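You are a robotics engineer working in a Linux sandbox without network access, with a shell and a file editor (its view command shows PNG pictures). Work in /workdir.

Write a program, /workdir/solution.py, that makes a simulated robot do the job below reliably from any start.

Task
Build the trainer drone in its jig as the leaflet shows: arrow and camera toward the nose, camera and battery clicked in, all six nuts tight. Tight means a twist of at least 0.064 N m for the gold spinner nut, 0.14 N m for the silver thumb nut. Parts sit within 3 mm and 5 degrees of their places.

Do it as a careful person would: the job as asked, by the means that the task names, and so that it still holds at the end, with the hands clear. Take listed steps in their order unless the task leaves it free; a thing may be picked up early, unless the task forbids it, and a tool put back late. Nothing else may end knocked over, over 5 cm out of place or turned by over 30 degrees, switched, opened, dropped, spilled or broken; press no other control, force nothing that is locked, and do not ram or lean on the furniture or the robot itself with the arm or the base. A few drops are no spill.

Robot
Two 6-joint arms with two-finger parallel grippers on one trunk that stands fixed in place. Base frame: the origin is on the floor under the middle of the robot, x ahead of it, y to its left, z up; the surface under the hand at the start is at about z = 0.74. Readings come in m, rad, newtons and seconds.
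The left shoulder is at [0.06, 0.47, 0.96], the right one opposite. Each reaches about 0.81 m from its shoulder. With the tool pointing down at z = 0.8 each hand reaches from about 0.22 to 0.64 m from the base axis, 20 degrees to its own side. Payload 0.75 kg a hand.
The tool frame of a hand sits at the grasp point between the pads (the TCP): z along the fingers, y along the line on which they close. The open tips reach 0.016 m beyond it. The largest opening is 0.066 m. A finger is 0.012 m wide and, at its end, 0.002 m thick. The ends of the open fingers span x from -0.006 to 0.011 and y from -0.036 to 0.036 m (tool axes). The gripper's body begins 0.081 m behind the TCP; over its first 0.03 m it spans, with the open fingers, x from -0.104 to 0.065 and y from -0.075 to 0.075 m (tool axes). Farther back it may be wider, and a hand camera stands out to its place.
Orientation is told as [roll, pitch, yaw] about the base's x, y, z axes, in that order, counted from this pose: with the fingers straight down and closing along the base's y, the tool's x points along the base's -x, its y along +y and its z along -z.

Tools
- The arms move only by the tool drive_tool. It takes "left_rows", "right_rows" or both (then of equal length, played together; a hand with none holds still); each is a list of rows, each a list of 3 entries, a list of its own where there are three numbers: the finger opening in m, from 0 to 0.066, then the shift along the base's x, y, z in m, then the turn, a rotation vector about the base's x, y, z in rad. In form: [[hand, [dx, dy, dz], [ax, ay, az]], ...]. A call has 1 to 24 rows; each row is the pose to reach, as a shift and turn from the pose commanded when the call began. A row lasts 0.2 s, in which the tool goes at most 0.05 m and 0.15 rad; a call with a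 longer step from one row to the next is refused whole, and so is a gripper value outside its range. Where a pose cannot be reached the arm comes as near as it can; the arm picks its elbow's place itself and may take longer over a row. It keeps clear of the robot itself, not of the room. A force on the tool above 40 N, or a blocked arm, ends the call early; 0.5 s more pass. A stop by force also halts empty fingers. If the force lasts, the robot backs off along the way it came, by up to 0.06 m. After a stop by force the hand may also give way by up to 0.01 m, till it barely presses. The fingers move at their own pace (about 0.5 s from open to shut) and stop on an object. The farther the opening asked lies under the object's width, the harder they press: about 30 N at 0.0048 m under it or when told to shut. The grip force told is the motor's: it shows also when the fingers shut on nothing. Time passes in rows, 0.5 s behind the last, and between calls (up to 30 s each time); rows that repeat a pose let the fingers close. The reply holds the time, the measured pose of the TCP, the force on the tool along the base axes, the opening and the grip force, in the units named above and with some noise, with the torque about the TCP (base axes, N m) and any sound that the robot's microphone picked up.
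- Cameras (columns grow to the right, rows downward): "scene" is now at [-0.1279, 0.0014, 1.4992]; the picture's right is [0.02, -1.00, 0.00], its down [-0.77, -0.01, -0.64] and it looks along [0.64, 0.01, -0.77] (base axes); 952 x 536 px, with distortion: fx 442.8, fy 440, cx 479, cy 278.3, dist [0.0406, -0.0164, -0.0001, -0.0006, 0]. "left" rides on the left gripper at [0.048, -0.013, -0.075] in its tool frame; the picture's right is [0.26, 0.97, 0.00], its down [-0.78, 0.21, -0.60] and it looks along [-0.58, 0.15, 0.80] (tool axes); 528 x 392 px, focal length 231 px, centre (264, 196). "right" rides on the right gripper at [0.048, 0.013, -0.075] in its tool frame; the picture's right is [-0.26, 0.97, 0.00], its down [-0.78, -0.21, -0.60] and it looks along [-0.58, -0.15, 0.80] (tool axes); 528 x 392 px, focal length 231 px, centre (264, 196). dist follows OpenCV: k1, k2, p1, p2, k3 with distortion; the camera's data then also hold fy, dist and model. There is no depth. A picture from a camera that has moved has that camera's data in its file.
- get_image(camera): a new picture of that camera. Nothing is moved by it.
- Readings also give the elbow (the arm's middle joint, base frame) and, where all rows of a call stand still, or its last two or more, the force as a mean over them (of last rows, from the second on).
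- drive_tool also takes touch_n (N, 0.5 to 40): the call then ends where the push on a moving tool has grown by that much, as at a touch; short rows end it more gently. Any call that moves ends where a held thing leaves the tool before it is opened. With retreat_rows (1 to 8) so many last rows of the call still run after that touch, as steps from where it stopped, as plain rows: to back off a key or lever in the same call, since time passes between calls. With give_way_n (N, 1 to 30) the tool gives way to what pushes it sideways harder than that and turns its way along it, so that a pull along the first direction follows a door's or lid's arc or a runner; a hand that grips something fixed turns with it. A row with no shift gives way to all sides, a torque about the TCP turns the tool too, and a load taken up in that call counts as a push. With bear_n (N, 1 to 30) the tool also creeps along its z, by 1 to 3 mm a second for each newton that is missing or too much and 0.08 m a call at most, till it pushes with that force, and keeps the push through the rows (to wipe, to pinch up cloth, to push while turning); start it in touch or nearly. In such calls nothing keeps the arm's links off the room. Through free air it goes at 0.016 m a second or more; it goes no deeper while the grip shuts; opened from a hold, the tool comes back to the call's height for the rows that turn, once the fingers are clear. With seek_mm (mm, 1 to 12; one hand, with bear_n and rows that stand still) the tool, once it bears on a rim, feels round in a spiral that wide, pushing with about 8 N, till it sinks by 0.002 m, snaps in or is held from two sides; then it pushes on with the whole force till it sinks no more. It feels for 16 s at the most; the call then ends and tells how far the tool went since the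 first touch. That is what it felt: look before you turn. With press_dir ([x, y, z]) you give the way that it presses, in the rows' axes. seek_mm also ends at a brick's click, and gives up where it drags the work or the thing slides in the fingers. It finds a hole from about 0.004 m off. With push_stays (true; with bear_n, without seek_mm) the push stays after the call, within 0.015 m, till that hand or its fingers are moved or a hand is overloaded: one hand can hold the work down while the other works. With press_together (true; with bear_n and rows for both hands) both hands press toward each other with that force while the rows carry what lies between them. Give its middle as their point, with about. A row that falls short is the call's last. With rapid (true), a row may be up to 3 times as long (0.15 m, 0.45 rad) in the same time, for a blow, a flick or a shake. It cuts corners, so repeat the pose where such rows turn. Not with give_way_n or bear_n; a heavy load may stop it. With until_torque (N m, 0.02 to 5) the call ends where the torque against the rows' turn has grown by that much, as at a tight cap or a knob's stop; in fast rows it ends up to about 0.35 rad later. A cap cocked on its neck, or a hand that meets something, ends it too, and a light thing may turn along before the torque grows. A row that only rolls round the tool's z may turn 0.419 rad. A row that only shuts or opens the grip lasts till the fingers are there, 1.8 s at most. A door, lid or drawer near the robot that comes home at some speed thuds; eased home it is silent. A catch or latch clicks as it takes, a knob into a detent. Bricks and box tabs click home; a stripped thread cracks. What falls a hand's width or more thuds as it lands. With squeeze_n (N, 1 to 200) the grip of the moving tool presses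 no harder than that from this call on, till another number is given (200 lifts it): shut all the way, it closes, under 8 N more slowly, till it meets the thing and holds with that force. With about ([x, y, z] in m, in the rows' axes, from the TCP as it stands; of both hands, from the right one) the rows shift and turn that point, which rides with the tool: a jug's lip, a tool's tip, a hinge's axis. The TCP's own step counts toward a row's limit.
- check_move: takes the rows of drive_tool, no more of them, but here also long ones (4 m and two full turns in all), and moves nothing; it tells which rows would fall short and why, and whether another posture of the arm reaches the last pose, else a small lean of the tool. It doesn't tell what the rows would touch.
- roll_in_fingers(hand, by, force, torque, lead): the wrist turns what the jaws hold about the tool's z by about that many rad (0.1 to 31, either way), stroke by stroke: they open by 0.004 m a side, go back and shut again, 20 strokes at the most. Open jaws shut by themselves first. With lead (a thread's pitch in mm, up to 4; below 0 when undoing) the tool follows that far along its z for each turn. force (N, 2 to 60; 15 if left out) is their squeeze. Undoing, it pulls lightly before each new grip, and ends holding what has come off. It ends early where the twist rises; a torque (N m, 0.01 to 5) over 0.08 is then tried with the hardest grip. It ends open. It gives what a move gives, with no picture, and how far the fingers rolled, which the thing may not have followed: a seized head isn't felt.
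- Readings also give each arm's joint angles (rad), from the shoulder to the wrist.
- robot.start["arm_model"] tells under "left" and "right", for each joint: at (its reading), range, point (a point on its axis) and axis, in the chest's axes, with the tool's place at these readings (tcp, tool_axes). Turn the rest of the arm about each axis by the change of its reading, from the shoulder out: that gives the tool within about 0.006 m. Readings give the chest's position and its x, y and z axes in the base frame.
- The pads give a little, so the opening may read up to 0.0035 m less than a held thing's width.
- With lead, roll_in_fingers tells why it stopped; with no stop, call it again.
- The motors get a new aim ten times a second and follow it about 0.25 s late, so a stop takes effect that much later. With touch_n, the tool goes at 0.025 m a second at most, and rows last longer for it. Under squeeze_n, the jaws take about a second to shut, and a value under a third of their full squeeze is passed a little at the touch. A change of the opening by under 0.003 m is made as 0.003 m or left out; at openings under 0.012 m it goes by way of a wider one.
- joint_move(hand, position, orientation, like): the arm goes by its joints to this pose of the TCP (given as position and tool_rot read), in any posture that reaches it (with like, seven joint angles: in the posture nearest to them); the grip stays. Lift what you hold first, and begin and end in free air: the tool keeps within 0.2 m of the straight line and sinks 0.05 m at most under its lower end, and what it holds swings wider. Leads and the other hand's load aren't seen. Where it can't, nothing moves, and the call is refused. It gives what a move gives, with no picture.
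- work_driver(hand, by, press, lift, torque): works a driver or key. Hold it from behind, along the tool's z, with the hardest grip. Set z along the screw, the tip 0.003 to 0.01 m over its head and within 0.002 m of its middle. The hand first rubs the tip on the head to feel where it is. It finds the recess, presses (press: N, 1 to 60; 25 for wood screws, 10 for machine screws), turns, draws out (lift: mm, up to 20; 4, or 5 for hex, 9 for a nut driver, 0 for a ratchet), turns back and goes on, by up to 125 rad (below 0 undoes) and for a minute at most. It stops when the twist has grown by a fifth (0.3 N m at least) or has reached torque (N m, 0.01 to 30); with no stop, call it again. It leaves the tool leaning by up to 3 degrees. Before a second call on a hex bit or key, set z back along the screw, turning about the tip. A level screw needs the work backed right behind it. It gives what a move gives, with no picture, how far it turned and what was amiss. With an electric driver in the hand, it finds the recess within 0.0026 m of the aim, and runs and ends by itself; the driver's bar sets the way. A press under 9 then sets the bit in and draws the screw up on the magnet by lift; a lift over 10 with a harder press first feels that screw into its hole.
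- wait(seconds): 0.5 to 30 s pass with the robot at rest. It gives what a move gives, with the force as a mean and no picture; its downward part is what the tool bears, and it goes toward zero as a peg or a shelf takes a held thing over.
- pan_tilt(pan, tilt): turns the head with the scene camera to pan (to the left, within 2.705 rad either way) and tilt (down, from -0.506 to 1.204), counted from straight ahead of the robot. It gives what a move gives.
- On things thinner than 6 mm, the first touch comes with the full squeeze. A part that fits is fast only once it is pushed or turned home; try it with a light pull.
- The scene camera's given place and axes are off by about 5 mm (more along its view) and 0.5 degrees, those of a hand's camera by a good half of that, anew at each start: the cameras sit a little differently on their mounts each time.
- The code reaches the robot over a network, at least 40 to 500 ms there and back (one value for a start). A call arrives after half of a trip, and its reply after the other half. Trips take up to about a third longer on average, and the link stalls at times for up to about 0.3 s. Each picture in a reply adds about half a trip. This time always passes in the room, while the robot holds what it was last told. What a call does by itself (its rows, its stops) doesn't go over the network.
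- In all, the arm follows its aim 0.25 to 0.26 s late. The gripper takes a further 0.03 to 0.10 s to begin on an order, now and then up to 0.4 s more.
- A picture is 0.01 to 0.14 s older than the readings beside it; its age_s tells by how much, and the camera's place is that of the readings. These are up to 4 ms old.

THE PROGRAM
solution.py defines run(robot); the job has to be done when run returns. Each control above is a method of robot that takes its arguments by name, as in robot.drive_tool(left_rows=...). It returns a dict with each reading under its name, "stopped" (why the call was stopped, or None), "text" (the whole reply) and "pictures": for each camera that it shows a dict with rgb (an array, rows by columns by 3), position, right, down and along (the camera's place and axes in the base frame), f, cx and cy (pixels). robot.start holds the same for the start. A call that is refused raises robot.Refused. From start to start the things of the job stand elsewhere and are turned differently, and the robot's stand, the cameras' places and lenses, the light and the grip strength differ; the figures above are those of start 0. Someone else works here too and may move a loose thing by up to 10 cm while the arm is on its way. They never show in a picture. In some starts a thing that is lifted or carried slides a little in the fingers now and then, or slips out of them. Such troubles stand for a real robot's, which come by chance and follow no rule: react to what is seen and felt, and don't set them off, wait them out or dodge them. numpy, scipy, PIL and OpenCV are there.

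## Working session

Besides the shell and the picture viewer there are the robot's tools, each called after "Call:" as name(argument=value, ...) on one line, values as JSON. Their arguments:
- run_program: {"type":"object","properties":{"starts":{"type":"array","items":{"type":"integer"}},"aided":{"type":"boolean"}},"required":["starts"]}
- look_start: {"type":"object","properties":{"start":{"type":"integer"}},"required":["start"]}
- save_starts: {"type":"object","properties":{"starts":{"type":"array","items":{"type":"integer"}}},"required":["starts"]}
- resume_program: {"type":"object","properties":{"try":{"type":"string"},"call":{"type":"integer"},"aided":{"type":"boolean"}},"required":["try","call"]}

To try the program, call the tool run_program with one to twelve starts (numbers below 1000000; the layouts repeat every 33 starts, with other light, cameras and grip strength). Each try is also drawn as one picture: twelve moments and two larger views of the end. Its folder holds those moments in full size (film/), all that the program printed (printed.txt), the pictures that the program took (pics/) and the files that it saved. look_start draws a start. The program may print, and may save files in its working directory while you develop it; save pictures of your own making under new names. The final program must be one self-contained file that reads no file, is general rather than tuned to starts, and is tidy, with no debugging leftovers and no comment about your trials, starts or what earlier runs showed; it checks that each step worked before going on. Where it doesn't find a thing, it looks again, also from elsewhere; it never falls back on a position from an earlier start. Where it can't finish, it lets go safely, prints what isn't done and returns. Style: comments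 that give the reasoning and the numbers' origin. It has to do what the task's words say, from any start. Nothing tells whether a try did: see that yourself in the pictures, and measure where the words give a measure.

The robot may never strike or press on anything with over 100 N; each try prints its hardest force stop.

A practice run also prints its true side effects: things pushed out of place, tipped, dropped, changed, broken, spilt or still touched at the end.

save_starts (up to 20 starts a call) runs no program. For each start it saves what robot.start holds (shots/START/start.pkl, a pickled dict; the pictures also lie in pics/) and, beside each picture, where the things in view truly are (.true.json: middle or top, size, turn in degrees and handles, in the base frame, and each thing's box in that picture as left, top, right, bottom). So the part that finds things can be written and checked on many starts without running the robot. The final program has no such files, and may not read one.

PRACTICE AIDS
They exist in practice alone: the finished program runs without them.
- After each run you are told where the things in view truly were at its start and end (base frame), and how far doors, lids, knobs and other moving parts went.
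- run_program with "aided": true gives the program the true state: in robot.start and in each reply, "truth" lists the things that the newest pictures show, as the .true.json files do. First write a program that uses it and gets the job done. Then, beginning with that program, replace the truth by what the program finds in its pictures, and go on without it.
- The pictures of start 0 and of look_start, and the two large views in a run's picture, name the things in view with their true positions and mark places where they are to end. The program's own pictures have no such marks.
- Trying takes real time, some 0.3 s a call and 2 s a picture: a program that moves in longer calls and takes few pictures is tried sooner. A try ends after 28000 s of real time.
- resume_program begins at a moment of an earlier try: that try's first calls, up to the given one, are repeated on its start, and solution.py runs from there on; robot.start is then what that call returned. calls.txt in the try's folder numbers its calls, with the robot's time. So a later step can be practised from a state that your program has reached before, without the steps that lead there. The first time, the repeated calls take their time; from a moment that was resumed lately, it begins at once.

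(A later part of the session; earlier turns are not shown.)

```bash
cd /workdir/dev; cat fitter.py
```

```text
from work import *
#--


class Search:
    """Where a hole may yet be, given that the pictures place it to a millimetre and that it was not under past tries."""

    def __init__(self):
        steps = np.arange(-16, 17) * 0.25 * MM
        self.places = np.stack(np.meshgrid(steps, steps), -1)
        self.odds = (1 + (norm(self.places) / (1.5 * MM)) ** 2) ** -2.5

    def aim(self):
        # The hand lands within about 0.7 mm of its aim.
        return np.r_[self.places.reshape(-1, 2)[cv2.GaussianBlur(self.odds, (0, 0), 3).argmax()], 0]

    def rule_out(self, aim, end):
        """A blocked tip slides from about its aim to where it ends, and the hole was not on that way."""
        for place, share in ((aim, 0.55), ((aim + end) / 2, 0.45), (end, 0.55)):
            self.odds = self.odds * (1 - share * np.exp(-(norm(self.places - place[:2]) / MM) ** 4))


def sideways(jig, seat):
    """The way in which a motor moves when its arm swivels on its pins, which have a few degrees of play."""
    return unit(np.cross(UP, (seat - jig)[:3, 3]))


class Fitter(Worker):
    """Fits a part that is in the hand into the drone."""

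    def host(self, kind, seat):
        if kind.host:
            return next(part for part in self.things if part.kind is kind.host)
        return min((part for part in self.built if part.kind in ARMS), key=lambda part: norm(part.middle - seat[:3, 3]))

    def seat_on_host(self, kind, seat):
        """A seat of the leaflet, moved along with the part that locates it."""
        host = self.host(kind, seat)
        drawn = [T for other, place in seats_in(self.jig) if other is host.kind for T in alike(other, place)] or [self.jig]
        return host.T @ inv(min(drawn, key=lambda T: abs(T - host.T).sum())) @ seat

    def unseat(self, part):
        self.built.remove(part)
        self.loose.append(part)
        self.last_carried = part

    def joined(self, parts):
        """Several parts as one shape in the jig's frame."""
        return Shape([solid for part in parts for solid in moved(part.kind.shape.solids, inv(self.jig) @ part.T)])

    def frame(self, but=None):
        """The jig and what is built in it, without the propellers, which spin, and their nuts."""
        return self.joined(part for part in self.fixtures[:1] + self.built if part is not but and part.kind.host or part.kind is JIG)

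    def locate_frame(self, shots, site, error):
        """How the frame appears shifted round a site from the hand's present posture."""
        T, match, length = fit(shots, self.frame(), error @ self.jig, [], [1.5 * MM, 1.5 * MM, MM] + [0.003] * 3, (5, 3, 2), 400,
                               prior=self.jig, pivot=apply(inv(self.jig), site))
        log('frame', show(pose((T @ inv(self.jig))[:3, :3], apply(T @ inv(self.jig), site) - site)), match, length)  #D
        return T @ inv(self.jig)

    def locate(self, shot, host, site, error):
        """The same for one part of the frame, which has some play in it."""
        error = self.locate_frame([shot], site, error)
        others = [(part.kind.shape, error @ part.T) for part in self.fixtures[:1] + self.built if part is not host]
        sd = [0.4 * MM, 0.4 * MM, 0.1 * MM, 0.001, 0.001, 0.008 if host.kind in ARMS else 0.004]
        H, match, length = fit([shot], host.kind.shape, error @ host.T, others, sd, (3, 2), pivot=host.kind.mates.mean(0))
        log('host', show(inv(error @ host.T) @ H), match, length)  #D
        load = shot.hand.load  #D
        note('sight', shot, ([(load.kind.shape, shot.tool @ load.T)] if load else []) + [(host.kind.shape, H)], others + [(shot.fingers, shot.tool)])  #D
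        return H @ inv(host.T)

    def sight(self, hand, host, error):
        """Looks at the load and at the part that takes it."""
        shot, load = hand.look(), hand.load
        self.weigh_up(hand, shot)
        if load.match < 0.3:
            raise Trouble(f'the {load.kind.name} has turned in the fingers')
        shot.covered = shot.covered | cv2.dilate(shot.mask([(load.kind.shape, shot.tool @ load.T)]), np.ones((5, 5), np.uint8))
        return self.locate(shot, host, apply(shot.tool @ load.T, load.kind.marks.mean(0)), error)

    def engage(self, hand, seat):
        """Pecks with the load until it goes onto its pins or between its walls. Returns the seat as the hand sees it.

        Each peck is aimed some 9 mm past the first touch, so that the soft arm presses with a few newtons if blocked.
        """
        load, search, error = hand.load, Search(), np.eye(4)
        kind, host = load.kind, self.host(load.kind, seat)

        def tool(height, aside=0):
            return shifted(error @ seat, height * UP + aside) @ inv(load.T)

        def offset():
            return apply(hand.T @ load.T, kind.mates) - apply(error @ seat, kind.mates)

        self.travel(hand, tool(kind.entry + 0.015))
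        error = self.sight(hand, host, error)
        self.easiest(hand, [(seat, 0)])
        hand.go(tool(kind.entry + 0.004), 0.05)
        error = self.sight(hand, host, error)
        for attempt in range(24):
            aside = search.aim()
            above, below = tool(kind.entry + 0.004, aside), tool(max(kind.entry - 0.009, -0.003), aside)
            hand.follow(np.vstack([hand.line(above, 0.04), hand.line(below, 0.03, above)]), free=False)
            log('peck', attempt, aside[:2] * 1e3, offset().ravel().round(4) * 1e3)  #D
            if offset()[:, 2].max() < kind.inside or attempt % 4 == 3:
                error = self.sight(hand, host, error)
                log('seen', offset().ravel().round(4) * 1e3)  #D
                # A nut also gets that low by sliding off the side of its stud.
                if offset()[:, 2].max() < kind.inside and (kind.fold or norm(offset()[0, :2]) < (1.7 + 0.1 * attempt) * MM):
                    return error @ seat
            search.rule_out(aside, offset().mean(0))
        raise Trouble(f'the {kind.name} does not go in')

    def insert(self, hand, seat):
        """Takes the load home and lets it go. The camera and the battery are pressed ever harder until they click."""
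        load, hand.clicked = hand.load, False
        kind = load.kind
        seat = self.easiest(hand, [(T, gap(T, seat)[1]) for T in alike(kind, seat)])
        seen = self.engage(hand, seat)
        mark(self, 'engaged')  #D
        if kind in CLICKING:
            for newtons in (12, 16, 20, 24, 28):
                if not hand.clicked:
                    hand.bear(newtons)
            hand.bear(1)
            if not hand.clicked:
                raise Trouble(f'the {kind.name} does not click in')
        elif kind in PROPS:
            hand.go(shifted(hand.T, (seen - hand.T @ load.T)[2, 3] * UP), 0.04, free=False)
        elif kind.entry > 0.006:
            hand.go(shifted(seen, -0.003 * UP) @ inv(load.T), 0.04, free=False)
        log('down', show(inv(seen) @ hand.T @ load.T))  #D
        self.let_go(hand)
        return Part(kind, seat)

    def pictures_of(self, hand, point, distance, shape):
        """Two pictures of a point of the drone, their cameras placed so that they agree on a shape in the jig's frame."""
        shots = self.overlook(hand, point, distance)
        for shot in shots:
            T = fit([shot], shape, self.jig, [], [2 * MM] * 3 + [0.005] * 3, (5, 3, 2), 400, pivot=apply(inv(self.jig), point))[0]
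            shot.T = self.jig @ inv(T) @ shot.T
        return shots

    def measure(self, hand, part):
        """Looks at a built part from two sides. Returns its best fit in its seat, its best fit at all, and the pictures."""
        kind, seat, frame = part.kind, part.T, self.frame(part)
        shots, others = self.pictures_of(hand, part.middle, max(0.15, 2.2 * kind.shape.radius), frame), [(frame, self.jig)]
        starts, play = [seat], 0.7 * MM
        if kind in PROPS:
            spun = (fit(shots, kind.shape, seat @ pose(rot_z(yaw)), others, [2 * MM, 2 * MM, MM, 0.01, 0.01, 0.2], (8, 4), 100)
                    for yaw in np.radians(np.arange(0, 120, 8)))
            seat = pose(rot_z(yaw_of(max(spun, key=lambda found: found[1])[0])), seat[:3, 3])
        if kind in ARMS:
            starts = [turned(seat, rot_z(yaw), apply(seat, kind.mates.mean(0))) for yaw in (0, 0.03, -0.03)]
        elif not kind.host:
            starts, play = [shifted(seat, aside * MM * sideways(self.jig, seat)) for aside in (0, 3.5, -3.5)], 1.5 * MM
        seated = max((fit(shots, kind.shape, T, others, [play, play, 0.1 * MM, 0.001, 0.001, 0.03], (4, 3, 2), pivot=kind.mates.mean(0))
                      for T in starts), key=lambda found: found[1])
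        free = max((fit(shots, kind.shape, shifted(seated[0], lift * UP), others, [3 * MM] * 3 + [0.06] * 3, (8, 5, 3, 2))
                    for lift in np.linspace(0, kind.entry, 3)), key=lambda found: found[1])
        log('PLACED', kind.name, show(inv(seat) @ seated[0]), seated[1], 'free', show(inv(seat) @ free[0]), free[1])  #D
        for shot in shots: note('check ' + kind.name, shot, [(kind.shape, seated[0]), (kind.shape, free[0])], others)  #D
        return Part(kind, *seated[:2]), Part(kind, *free[:2]), shots

    def check(self, hand, part):
        """Makes sure that a part sits in its place; if not, it counts as loose again."""
        kind = part.kind
        seated, free, shots = self.measure(hand, part)
        if max(seated.match, free.match) < 0.3:
            self.lose(part)
        off = norm(apply(free.T, kind.mates) - apply(seated.T, kind.mates)).max()
        askew = free.match > seated.match + 0.03 and off > 2.5 * MM
        if askew or kind is BOARD and gap(arrow_way(seated, shots), seated.T)[1] > 1:
            part.T = free.T
            self.unseat(part)
            raise Trouble(f'the {kind.name} does not sit right')
        part.T = seated.T
        if not kind.host:
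            self.swivel(self.host(kind, part.T), part.T[:3, 3])

    def swivel(self, arm, point):
        """Notes that a motor arm has turned on its pins so that its shaft stands under a point."""
        pins = apply(arm.T, arm.kind.mates.mean(0))
        arm.T = turned(arm.T, rot_z(math.atan2(*(point - pins)[1::-1]) - yaw_of(arm.T)), pins)
```

```bash
cd /workdir/dev; cat work.py
```

```text
from plan import *
#--


def raised(hand, T, level):
    """The joints with the tool lifted to a level, and drawn in as far as the reach demands."""
    inward = unit((SHOULDER[hand.side] - T[:3, 3]) * (1, 1, 0))
    for pull in np.arange(0, 0.15, 0.01) if level > T[2, 3] else ():
        q = hand.joints_for(shifted(T, UP * (level - T[2, 3]) + pull * inward))
        if reachable(q):
            return q
    return hand.joints_for(T)


def clearance(hand, room, path):
    """How high the hand and its load pass over things along a path of joint angles."""
    tools = np.array([hand.tool_at(q) for q in path])
    points = hand_at(tools, max(hand.width, hand.opening))
    if hand.load:
        shape = hand.load.kind.shape
        load = apply(hand.load.T, np.vstack([shape.a, (shape.a + shape.b) / 2, shape.core]))
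        points = np.hstack([points, load @ tools[:, :3, :3].transpose(0, 2, 1) + tools[:, None, :3, 3]])
    return room.headroom(points, 10).min()


def route(hand, room, goal):
    """A way to a pose: straight up, across at the lowest level that clears all by 25 mm, and straight down."""
    start, best, path = hand.T, -np.inf, None
    for level in TABLE + np.arange(0.05, 0.34, 0.02):
        up, over = raised(hand, start, level), raised(hand, goal, level)
        across = hand.swing(over, up)
        free = clearance(hand, room, np.vstack([up, across]))
        if free > best:
            best, path = free, [hand.line(hand.tool_at(up), 0.15), across, hand.line(goal, 0.15, hand.tool_at(over))]
        if free > 0.025:
            break
    return np.vstack(path)


def arrow_way(board, shots):
    """The board's pose, turned so that its white arrow and sockets lie where the pictures show them."""
    ways = [Part(BOARD, board.T @ pose(rot_z(k * math.pi / 2))) for k in range(4)]
    log('   arrow', np.array([way.painted(shots) for way in ways]))  #D
    return max(ways, key=lambda way: way.painted(shots)).T


class Worker(Bench):
    """Carries parts about the bench."""

    def bodies(self, *but):
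        return [(DISC, part.T) if part.kind in PROPS and part in self.built else part.body for part in self.things if part not in but]

    def room(self, *but):
        return Room(self.bodies(*but))

    def around(self, part):
        return nearby([other for other in self.things if other is not part], part.middle, 0.08)

    def nearest(self, point):
        return min(self.hands, key=lambda hand: norm(point - SHOULDER[hand.side]))

    def lift(self, hand):
        """Goes straight up. In free air the hand also learns anew which pose it was last told."""
        hand.go(hand.tool_at(raised(hand, hand.T, hand.T[2, 3] + HOVER)), 0.06)

    def rest(self, hands):
        for hand in hands:
            if np.abs(hand.q - park(hand)).max() > 0.1:
                hand.follow(route(hand, self.room(), hand.tool_at(park(hand))))

    def travel(self, hand, goal):
        self.rest(other for other in self.hands if other is not hand)
        if hand.doubt > 3:
            self.lift(hand)
        hand.follow(route(hand, self.room(), goal))

    def overlook(self, hand, point, distance, headings=(0.5, -0.5)):
        """Pictures of a point from above, from its two sides."""
        room, shots, hand.opening = self.room(), [], WIDEST
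        for heading in headings:
            for d in distance + np.arange(0, 0.16, 0.02):
                q = outlook(hand, point, d, tool_turn(bearing(hand, point) + heading, 0), (264 + 150 * heading, 80), TABLE)
                if q is not None and clearance(hand, room, [q]) > 0.025:
                    self.travel(hand, hand.tool_at(q))
                    shots.append(hand.look())
                    break
        return shots

    def inspect(self, hand, part):
        """Measures a loose part closely."""
        kind, others = part.kind, self.around(part)
        shots = self.overlook(hand, part.middle, max(0.15, 2.5 * kind.shape.radius))
        seen = look_for(kind, shots, [part.T[:3, :3]] + kind.rests * (len(kind.rests) > 1), part.T, 0.01, others, (0, 0.004))
        if not kind.fold and shots:
            # A nut shows so few edges, and so many glints, that it is also tried in every way that it can lie.
            starts = (kind.resting(rot_z(yaw) @ R, seen.middle[:2]) for R in kind.rests + kind.falls for yaw in np.arange(0, 6.2, 0.52))
            T = max((fit(shots, kind.shape, T, others, [0.005, 0.005, 0.001, 0.002, 0.002, 0.2], (10, 5, 3), 80) for T in starts),
                    key=lambda found: found[1])[0]
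            seen = max(seen, Part(kind, T, agreement(shots, kind, T, others)), key=lambda part: part.match)
        level, tilt = kind.levelled(seen.T)
        log('inspect', kind.name, show(inv(part.T) @ seen.T), seen.match, 'foot', seen.foot * 1e3, 'tilt', math.degrees(tilt), 'at', seen.middle)  #D
        if tilt < 0.2 and shots:
            level = fit(shots, kind.shape, level, others, [0.003] * 3 + [0.002, 0.002, 0.05], (4, 3, 2))[0]
            flat = Part(kind, level, agreement(shots, kind, level, others))
            log('   flat', flat.match, 'foot', flat.foot * 1e3)  #D
            seen = flat if flat.match > seen.match - 0.03 else seen
        for shot in shots: note('inspect ' + kind.name, shot, [seen.body], others)  #D
        if seen.match < kind.sure - 0.1 or any(seen.clashes(other) for other in self.built):
            self.lose(part)
        seen.T = shifted(seen.T, max(0, -seen.foot) * UP)
        part.T, part.match, part.inspected = arrow_way(seen, shots) if kind is BOARD else seen.T, seen.match, True

    def lose(self, part):
        for parts in (self.loose, self.built):
            if part in parts:
                parts.remove(part)
        self.last_seen[part.kind] = part.middle
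        raise Trouble(f'the {part.kind.name} is not where it should be')

    def search(self, kind):
        """Looks for a missing part round where it was last seen, and then all over the bench."""
        wanted = self.missing(kind)
        if kind in self.last_seen:
            point = self.last_seen.pop(kind) * (1, 1, 0) + TABLE * UP
            shots = self.overlook(self.nearest(point), point, 0.28, (0.6, 0, -0.6))
            for shot in shots: note('search ' + kind.name, shot, [], [])  #D
            for aloft in (False, True):
                if self.missing(kind) == wanted:
                    self.take_stock([kind], shots, shots, point[:2], 0.17, aloft)
        for stagger in (0.03, -0.03):
            if self.missing(kind) == wanted:
                self.rest(self.hands)
                self.survey(stagger)
        log('search', kind.name, wanted, '->', self.missing(kind), [(p.middle.round(3), round(p.match, 2)) for p in self.loose if p.kind is kind])  #D
        if self.missing(kind) == wanted:
            raise Trouble(f'the {kind.name} is nowhere to be seen')

    def take(self, hand, part, grip):
        """Picks a part up, looking at it twice more on the way down."""
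        kind, grips, others = part.kind, grips_of(part.kind), self.around(part)
        hold, width, first, shots = grips.T[grip], grips.width[grip], part.T, []

        def look():
            shots.append(hand.look())
            part.T, match, length = fit(shots, kind.shape, part.T, others, [1.5 * MM, 1.5 * MM, MM, 0.003, 0.003, 0.02], (4, 3, 2), prior=first)
            log('refit', show(inv(first) @ part.T), match, length, agreement(shots[-1:], kind, part.T, others), part.match)  #D
            note('refit ' + kind.name, shots[-1], [part.body], others)  #D
            if agreement(shots[-1:], kind, part.T, others) < 0.45 * part.match:
                raise Trouble(f'the {kind.name} has moved')

        # Should this try fail, the next one is to prefer another grip.
        self.penalty[kind] = self.penalty.get(kind, 0.0) + 0.4 * grips.like(grip)
        hand.opening = min(WIDEST, width + 0.03)
        self.travel(hand, shifted(part.T @ hold, HOVER * UP))
        look()
        room = self.room(part)
        # A finger on a propeller has to come down near the hub, where the blade is low, and is aimed before it touches.
        spares = (0.006,) if kind in PROPS and grips.cost[grip] < ROUGH else (0.018, 0.013, 0.008)
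        above = 4 * MM * UP * (kind in PROPS)
        hand.opening = min(WIDEST, width + next((spare for spare in spares if room.headroom(
            hand_at([part.T @ hold], width + spare), 3)[0] > -0.5 * MM), spares[-1]))
        hand.go(shifted(part.T @ hold, above), 0.06, free=kind in PROPS)
        look()
        if hand.settle(shifted(part.T @ hold, above)) > 5 * MM:
            raise Trouble(f'the fingers do not get round the {kind.name}')
        if kind in PROPS:
            hand.go(shifted(part.T @ hold, -2 * MM * UP), 0.03, free=False)
        log('grasp miss', show(inv(part.T @ hold) @ hand.T))  #D
        hand.send([0.0] * 5, squeeze_n=16 if kind in PROPS else 200)
        log('closed', hand.width * 1e3, 'of', width * 1e3, show(inv(part.T @ hold) @ hand.T))  #D
        if not hand.grips(width):
            raise Trouble(f'the fingers missed the {kind.name}')
        # The fingers draw the part to the middle between them.
        held = inv(hand.T) @ part.T
        held[1, 3] -= apply(held, grips.centre[grip])[1]
        self.loose.remove(part)
        hand.load, hand.expected, hand.held_width = Part(kind, held), held, hand.width
        hand.go(shifted(hand.T, HOVER * UP), 0.06, free=False)
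        self.weigh_up(hand, hand.look())

    def weigh_up(self, hand, shot):
        """Measures how the load lies in the fingers. It turns most easily about the line on which they close."""
        load, view, fingers = hand.load, shot.bare(hand.mount), [(shot.fingers, np.eye(4))]
        if not hand.grips(hand.held_width):
            raise Trouble(f'the {load.kind.name} has slipped out')
        tight = np.array([0.7 * MM, 0.3 * MM, 0.7 * MM, 0.005, 0.008, 0.015])
        loose = np.array([2 * MM, 0.5 * MM, 2 * MM, 0.06, 0.08, 0.08])

        def best(starts, sd, reaches):
            return max((fit([view], load.kind.shape, T, fingers, sd, reaches, 200, pivot=apply(inv(T), PAD))[:2] for T in starts),
                       key=lambda found: found[1])

        def slid(angles, shifts=((0, 0, 0),)):
            return [shifted(turned(hand.expected, rot_y(angle), PAD), np.array(shift) * MM) for angle in angles for shift in shifts]

        T, match = best([hand.expected], tight, (4, 3, 2))
        d = lambda T: show(pose(T[:3, :3] @ hand.expected[:3, :3].T, apply(T @ inv(hand.expected), PAD) - PAD))  #D
        log('in hand', d(T), match, hand.width * 1e3)  #D
        # Wider searches, each made only if the match has fallen far enough, and believed only if it gains enough.
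        if load.kind in PROPS:
            searches = [(0.02, 0.0, [hand.expected @ pose(rot_z(yaw)) for yaw in np.arange(-0.4, 0.41, 0.1)], loose, (8, 5, 3, 2))]
        else:
            searches = [(0.02, 0.02, slid((-0.14, -0.08, -0.04, 0.04, 0.08, 0.14)), tight * (1, 1, 1, 2, 3, 2), (6, 3, 2))]
        searches.append((0.12, 0.07, slid(np.arange(-0.6, 0.61, 0.15), [(0, 0, 0), (0, 0, 5), (4, 0, 0), (-4, 0, 0)]), loose, (9, 5, 3, 2)))
        for fall, gain, starts, sd, reaches in searches:
            if match < load.match - fall:
                found, better = best(starts, sd, reaches)
                log('   slid', d(found), better)  #D
                if better > match + gain:
                    T, match, hand.expected = found, better, found
        note('held ' + load.kind.name, view, [(load.kind.shape, T)], fingers)  #D
        load.T, load.match = T, match

    def easiest(self, hand, places):
        """Of some places for the load, each a pose and a cost, the one that suits the way in which it is held."""
        tools = np.array([T for T, _ in places]) @ inv(hand.load.T)
        above = tools + np.outer(np.r_[UP, 0], [0, 0, 0, 0.03])
        cost = np.maximum(strain(hand, tools), strain(hand, above)) + [cost for _, cost in places]
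        k = np.argsort(cost)[:100]
        cost[k] += np.minimum(5, crowding(self.room(), tools[k], np.full(len(k), hand.width)))
        k = k[cost[k].argmin()]
        if not np.isfinite(cost[k]):
            raise Trouble(f'the {hand.load.kind.name} cannot be brought there as it is held')
        return places[k][0]

    def let_go(self, hand):
        hand.send([hand.width + 0.012] * 3)
        hand.load = None

    def set_down(self, hand, goal):
        """Lowers the load until the bench bears it, 3 mm past where it should touch."""
        load = hand.load
        self.travel(hand, shifted(goal, 0.025 * UP) @ inv(load.T))
        self.weigh_up(hand, hand.look())
        goal = self.easiest(hand, [(goal, 0)])
        hand.go(shifted(goal, -0.003 * UP) @ inv(load.T), 0.04, free=False)
        log('set down', show(inv(goal) @ hand.T @ load.T))  #D
        self.let_go(hand)
        self.loose.append(Part(load.kind, goal))
        self.lift(hand)

    def put_aside(self, hand):
        """Sets the load down on a free spot: as it usually lies if the grip allows that, or else as it is held."""
        load, room = hand.load, self.room()
        places = resting_places(load.kind, room, self.jig, load.kind.rests)
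        held = (hand.T @ load.T)[:3, :3]
        self.set_down(hand, self.easiest(hand, places + [
            (load.kind.resting(rot_z(yaw_of(T)) @ held, apply(T, load.kind.shape.middle)[:2]), 3 + cost) for T, cost in places]))

    def recover(self):
        """After a mishap: lifts the hands clear, sets down what they still hold, and notes where the rest was lost."""
        for hand in self.hands:
            if hand.load and not hand.grips(hand.held_width):
                self.last_seen[hand.load.kind], hand.load = apply(hand.T, PAD), None
            if not hand.load and hand.opening < hand.width + 0.004:
                self.let_go(hand)
            if clearance(hand, self.room(), [hand.q]) < 0.03 or hand.doubt > 3:
                self.lift(hand)
            if hand.load:
                self.put_aside(hand)
```

```bash
cd /workdir/dev; cat hand.py arm.py geo.py
```

```text
from find import *
#--
# The point of the pads that is set on a hold: 3 mm up from the fingertips, in the middle of their width.
PAD = np.array([3.0, 0, 13.0]) * MM


class Trouble(Exception):
    """Something did not go as it should; the step is to be looked at afresh."""


class Stopped(Trouble):
    """The robot ended a move early: by force, by torque, or because the load left the fingers."""


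def reachable(q):
    return np.all((q > LOWEST) & (q < HIGHEST), -1)


def between(A, B, share):
    return pose(rot(share * turn_of(B[:3, :3] @ A[:3, :3].T)) @ A[:3, :3], A[:3, 3] + share * (B[:3, 3] - A[:3, 3]))


def gap(A, B):
    """How far apart two poses are: in m, and in rad."""
    return norm(A[:3, 3] - B[:3, 3]), norm(turn_of(A[:3, :3] @ B[:3, :3].T))


class Hand:
    """One arm, steered by where its tool truly is: the joints' readings plus their calibrated offsets."""

    def __init__(self, robot, side):
        self.robot, self.side, self.clicked = robot, side, False
        self.calibrate(np.zeros(15))
        self.take(robot.start)
        self.opening = WIDEST
        self.lose_aim()
        self.told_mount = self.mount = inv(self.reading) @ camera_pose(robot.start['pictures'][side])
        self.white = self.load = self.expected = self.held_width = None

    def calibrate(self, errors):
        """errors: the joints' offsets, a shift of the shoulder, and a shift and a turn of the tool on its wrist."""
        self.errors, self.offsets = errors, errors[:6]
        self.base, self.tip = pose(None, errors[6:9]), pose(rot(errors[12:]), errors[9:12])

    def tool_at(self, q):
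        return self.base @ forward(self.side, q) @ self.tip

    def joints_for(self, T):
        return inverse(self.side, inv(self.base) @ T @ inv(self.tip))

    def take(self, reply):
        side = self.side
        turn = Rotation.from_euler('xyz', reply[side + '_tool_rot']).as_matrix()
        self.reading = pose(turn @ DOWN, reply[side + '_position'])
        self.width, self.reply = reply[side + '_width'], reply
        self.clicked = self.clicked or self.heard('snap', 'click')

    @property
    def q(self):
        return inverse(self.side, self.reading) + self.offsets

    @property
    def T(self):
        return self.tool_at(self.q)

    def lag(self, q, way):
        """How far each joint comes to rest from its aim, after moving up (way 1), down (-1) or not at all (0).

        Sag and friction were measured in free air; the shoulder's both grow with the reach.
        """
        reach = norm(forward(self.side, q)[:2, 3] - SHOULDER[self.side][:2])
        sag = np.array([0, 7 + 40 * reach, 5, -1, 0.5, 0]) / 1000
        friction = np.array([2.5, 11 + 18 * reach, 5, 2, 4.5, 2.2]) / 1000
        return sag - way * friction

    def send(self, steps, **options):
        """Plays a list of steps, each an aim for the joints or an opening."""
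        todo, last = [], self.aim
        for step in steps:
            T = last
            if np.isscalar(step):
                self.opening = float(np.clip(step, 0, WIDEST))
            else:
                T = forward(self.side, np.clip(step - self.offsets, *STOPS))
            shift, turn = gap(T, last)
            # A row may take 0.05 m and 0.15 rad.
            count = int(max(shift / 0.049, turn / 0.148)) + 1
            todo += [(self.opening, between(last, T, (k + 1) / count)) for k in range(count)]
            last = T
        for first in range(0, len(todo), 24):
            chunk = todo[first:first + 24]
            rows = [[opening, (T[:3, 3] - self.aim[:3, 3]).tolist(), turn_of(T[:3, :3] @ self.aim[:3, :3].T).tolist()]
                    for opening, T in chunk]
            self.take(self.robot.drive_tool(**{self.side + '_rows': rows}, **options))
            self.opening, self.aim = chunk[-1]
            if self.reply['stopped']:
                self.lose_aim()
                raise Stopped(f'the {self.side} hand was stopped: {self.reply["stopped"]}')

    def lose_aim(self):
        """At the start and after a stop, the pose last commanded is known only to lie within the joints' slack."""
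        self.aim, self.doubt = forward(self.side, self.idle(self.q) - self.offsets), 20.0

    def learn_aim(self, q):
        """Corrects the belief in the commanded pose by where a free move to q has ended.

        doubt is the belief's variance in units of a move's own scatter, which is about 1 mm.
        """
        meant = forward(self.side, q - self.offsets)
        self.doubt = max(self.doubt + 0.05, gap(meant, self.reading)[0] / (2 * MM) - 1.5)
        gain = self.doubt / (self.doubt + 1)
        near = between(meant, self.reading, gain)
        self.aim = pose(near[:3, :3] @ meant[:3, :3].T @ self.aim[:3, :3], self.aim[:3, 3] + near[:3, 3] - meant[:3, 3])
        self.doubt *= 1 - gain

    def jump(self, q):
        """A joint move, which works from any posture and sets the commanded pose outright."""
        aim = self.idle(q) - self.offsets
        T = forward(self.side, aim)
        self.take(self.robot.joint_move(hand=self.side, position=T[:3, 3].tolist(), like=np.insert(aim, 2, 0).tolist(),
                                        orientation=Rotation.from_matrix(T[:3, :3] @ DOWN).as_euler('xyz').tolist()))
        self.aim, self.doubt = T, 2.0

    def leads(self, path):
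        """Aims that take the joints along a path, each leading by the joint's lag. The first takes up the slack."""
        moves, way, aims = np.ptp(path, axis=0) > 0.0008, np.zeros(6), []
        for q, step in zip(path, np.gradient(path, axis=0)):
            way = np.where(moves & (abs(step) > 1e-5), np.sign(step), way)
            aims.append(q - self.lag(q, way if aims else 0.8 * way))
        return aims

    def idle(self, q):
        """The aim that leaves the joints at q in the middle of their slack."""
        return q - self.lag(q, np.zeros(6))

    def follow(self, path, free=True):
        """Takes the joints along a path and waits two rows for them to arrive. free: it is to end touching nothing."""
        aims = self.leads(np.vstack([self.q, path]))
        self.send([*aims, aims[-1], aims[-1]])
        if free:
            self.learn_aim(path[-1])

    def line(self, goal, speed=0.1, start=None):
        """Joint angles along the straight way to a pose, row by row, slowing toward the end."""
        start = self.T if start is None else start
        shift, turn = gap(goal, start)
        rows = int(1.5 * max(shift, 0.2 * turn) / (0.2 * speed)) + 1
        shares = np.sin(np.arange(1, rows + 1) / rows * math.pi / 2)
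        return self.joints_for(np.array([between(start, goal, s) for s in shares]))

    def go(self, goal, speed=0.1, free=True):
        self.follow(self.line(goal, speed), free)

    def swing(self, q, start=None):
        """Joint angles along the way to q that turns all joints evenly."""
        start = self.q if start is None else start
        rows = int(np.max(abs(q - start) / (0.06, 0.06, 0.09, 0.12, 0.12, 0.125))) + 2
        return start + (q - start) * (np.arange(1, rows + 1) / rows)[:, None]

    def settle(self, goal):
        """Nudges the pads, twice at the most, to within a millimetre of a goal. Returns how far off they still are."""
        for _ in range(2):
            miss = apply(self.T, PAD) - apply(goal, PAD)
            log('  settle', miss * 1e3)  #D
            if max(norm(miss[:2]), abs(miss[2])) < MM:
                break
            self.go(goal, 0.03)
        return norm(apply(self.T, PAD) - apply(goal, PAD))

    def bear(self, newtons):
        """Presses straight down with a force for some three seconds."""
        try:
            self.send([self.opening] * 12, bear_n=newtons, press_dir=[0, 0, -1])
        except Stopped:
            if not self.clicked:
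                raise
        log('bear', newtons, self.T[:3, 3] * 1e3, np.array(self.reply[self.side + '_wrist_force']))  #D
        self.lose_aim()

    def heard(self, *sounds):
        return any(sound in line for line in self.reply.get('text', '').splitlines() if line.startswith('heard') for sound in sounds)

    def grips(self, width):
        """Whether the shut fingers have a thing of about that width between them. The pads give by up to 3.5 mm."""
        return min(width - 3.7 * MM, 0.7 * width) < self.width < width + 6 * MM

    def look(self):
        return Shot(self, self.robot.get_image(camera=self.side)['pictures'][self.side])

    def viewpoint(self, target, distance, R, uv=(264, 80)):
        """The tool's pose, turned by R, from which its camera shows a point at a pixel and a distance."""
        ray = unit(np.array([(uv[0] - 264) / 231, (uv[1] - 196) / 231, 1]))
        return pose(R, target - R @ apply(self.mount, ray * distance))


def table_colour(view):
    """The bare table fills most of the bench in any picture; the brighter half of it is out of the shadows."""
    grid = np.stack([*np.meshgrid(np.arange(0.28, 0.72, 0.01), np.arange(-0.5, 0.5, 0.01)), np.full((100, 44), TABLE)], -1)
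    uv = view.pixels(grid)
    colours = view.colours(uv)[view.shows(uv)]
    light = colours.mean(1)
    return np.median(colours[light >= np.median(light)], 0) if len(light) > 100 else None


class Shot(View):
    """A hand camera's picture, with the fingers in it marked as covered."""

    def __init__(self, hand, picture):
        super().__init__(picture, 1.0)
        self.hand, self.width = hand, hand.width
        self.joints = inverse(hand.side, self.T @ inv(hand.told_mount))
        self.fingers = Shape(finger_solids(hand.width))
        self.place()
        self.table = table_colour(self)
        if hand.white is not None:
            self.white = hand.white

    def place(self):
        """Works out the camera's pose by the hand's present calibration."""
        self.tool = self.hand.tool_at(self.joints + self.hand.offsets)
        self.T = self.tool @ self.hand.mount
        self.covered = cv2.dilate(self.mask([(self.fingers, self.tool)]), np.ones((5, 5), np.uint8))

    def bare(self, T=None):
        """The same picture with nothing marked as covered, for things that lie in front of the fingers."""
        view = copy.copy(self)
        view.covered, view.T = np.zeros_like(self.covered), self.T if T is None else T
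        return view
from parts import *
#--
# Both arms, from robot.start["arm_model"]: waist, shoulder, elbow, forearm roll, wrist pitch, wrist roll.
SHOULDER = {'left': np.array([0.0598, 0.47, 0.96]), 'right': np.array([0.0598, -0.47, 0.96])}
MIRROR = {'left': -1, 'right': 1}
UPPER_ARM, CRANK, FOREARM, WRIST = math.hypot(0.3, 0.06), math.atan2(0.06, 0.3), 0.3, 0.2
# The joints' ranges, less a margin for their offsets and slack. The elbow and the wrist also keep a bend, as
# near a straight joint a small step of the tool is a large one for the arm.
LOWEST = np.array([-1.2, -0.9, 0.58, -2.0, 0.25, -2.95])
HIGHEST = np.array([1.9, 1.19, 2.6, 2.0, 2.1, 2.95])
# No aim goes beyond these: the robot would give up on it, and the commanded pose would be lost.
STOPS = LOWEST - (0.02, 0.1, 0.16, 0.1, 0.1, 0.1), HIGHEST + (0.1, 0.026, 0.1, 0.1, 0.1, 0.1)
DOWN = np.diag([-1.0, 1.0, -1.0])
WIDEST = 0.066


def forward(side, q):
    s = MIRROR[side]
    upper = rot_z(s * q[0]) @ rot_y(q[1])
    fore = upper @ rot_y(q[2])
    R = fore @ rot_z(s * q[3]) @ rot_y(q[4]) @ rot_z(s * q[5])
    return pose(R, SHOULDER[side] + upper @ (0.06, 0, 0.3) + fore[:, 2] * FOREARM + R[:, 2] * WRIST)


def inverse(side, T):
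    """The joint angles for one tool pose or a stack of them. Out of reach, the elbow comes out straight."""
    s, R = MIRROR[side], T[..., :3, :3]
    w = T[..., :3, 3] - R[..., 2] * WRIST - SHOULDER[side]
    d = np.clip(norm(w), 0.05, UPPER_ARM + FOREARM - 1e-9)
    waist = np.arctan2(w[..., 1], w[..., 0])
    shoulder = (np.arctan2(norm(w[..., :2]), w[..., 2]) - CRANK
                - np.arccos((UPPER_ARM ** 2 + d ** 2 - FOREARM ** 2) / (2 * UPPER_ARM * d)))
    elbow = CRANK + np.arccos((d ** 2 - UPPER_ARM ** 2 - FOREARM ** 2) / (2 * UPPER_ARM * FOREARM))
    ca, sa, cb, sb = (f(a)[..., None] for a in (waist, shoulder + elbow) for f in (np.cos, np.sin))
    out, y = ca * R[..., 0, :] + sa * R[..., 1, :], ca * R[..., 1, :] - sa * R[..., 0, :]
    x, z = cb * out - sb * R[..., 2, :], sb * out + cb * R[..., 2, :]
    return np.stack([s * waist, shoulder, elbow, s * np.arctan2(y[..., 2], x[..., 2]),
                     np.arccos(np.clip(z[..., 2], -1, 1)), s * np.arctan2(z[..., 1], -z[..., 0])], -1)


def tool_turn(heading, lean):
    """The tool leaning from straight down toward a heading, with its camera on the low side."""
    return rot_z(heading) @ rot_y(-lean) @ DOWN


# A finger in sections along the tool's z: z, then its x and its y (from the inner face of the tip), in mm.
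FINGER_SECTIONS = np.array([(16, -1.75, 8.19, 0, 1.17), (-28, -18.1, 16.8, 4.53, 20.6), (-42, -23.3, 19.8, 6.0, 25.5),
                            (-62, -31, 22, 8.0, 27.5), (-82, -22, 21, 9.0, 28)])


def finger_solids(width):
    rings = [[(x0, y0, z), (x1, y0, z), (x1, y1, z), (x0, y1, z)] for z, x0, x1, y0, y1 in FINGER_SECTIONS]
    one = [loft(low, high, FINGER) for high, low in zip(rings, rings[1:])]
    one += moved([rod(0, 0, 7, 26, 9.5, FINGER, sides=12)], pose(rot_x(-math.pi / 2), (17.5 * MM, 0, -52 * MM)))
    one = moved(one, pose(None, (0, width / 2, 0)))
    return one + [(low[::-1] * (1, -1, 1), high[::-1] * (1, -1, 1), paint, smooth) for low, high, paint, smooth in one]
import copy
import math

import cv2
import numpy as np
from scipy.optimize import least_squares
from scipy.spatial.transform import Rotation

from dlog import log, note, mark, show, truth  #D
MM = 0.001
UP = np.array([0.0, 0.0, 1.0])


def rot_x(a):
    c, s = math.cos(a), math.sin(a)
    return np.array([[1.0, 0, 0], [0, c, -s], [0, s, c]])


def rot_y(a):
    c, s = math.cos(a), math.sin(a)
    return np.array([[c, 0, s], [0, 1.0, 0], [-s, 0, c]])


def rot_z(a):
    c, s = math.cos(a), math.sin(a)
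    return np.array([[c, -s, 0], [s, c, 0], [0, 0, 1.0]])


def rot(vector):
    return cv2.Rodrigues(np.array(vector, float))[0]


def turn_of(R):
    return Rotation.from_matrix(R[:3, :3]).as_rotvec()


def pose(R=None, p=(0, 0, 0)):
    T = np.eye(4)
    if R is not None:
        T[:3, :3] = R
    T[:3, 3] = p
    return T


def inv(T):
    return pose(T[:3, :3].T, -T[:3, :3].T @ T[:3, 3])


def apply(T, points):
    return np.asarray(points) @ T[:3, :3].T + T[:3, 3]


def shifted(T, d):
    return pose(T[:3, :3], T[:3, 3] + d)


def turned(T, R, centre):
    """T turned by R about a point, both given in T's parent frame."""
    return pose(R @ T[:3, :3], R @ (T[:3, 3] - centre) + centre)


def yaw_of(T):
    return math.atan2(T[1, 0] - T[0, 1], T[0, 0] + T[1, 1])


def tilt_of(T):
    return math.acos(min(1.0, max(-1.0, T[2, 2])))


def wrap(a, period=2 * math.pi):
    return (a + period / 2) % period - period / 2


def norm(v):
    return np.linalg.norm(v, axis=-1)


def unit(v):
    return v / np.maximum(norm(v), 1e-12)[..., None]
```

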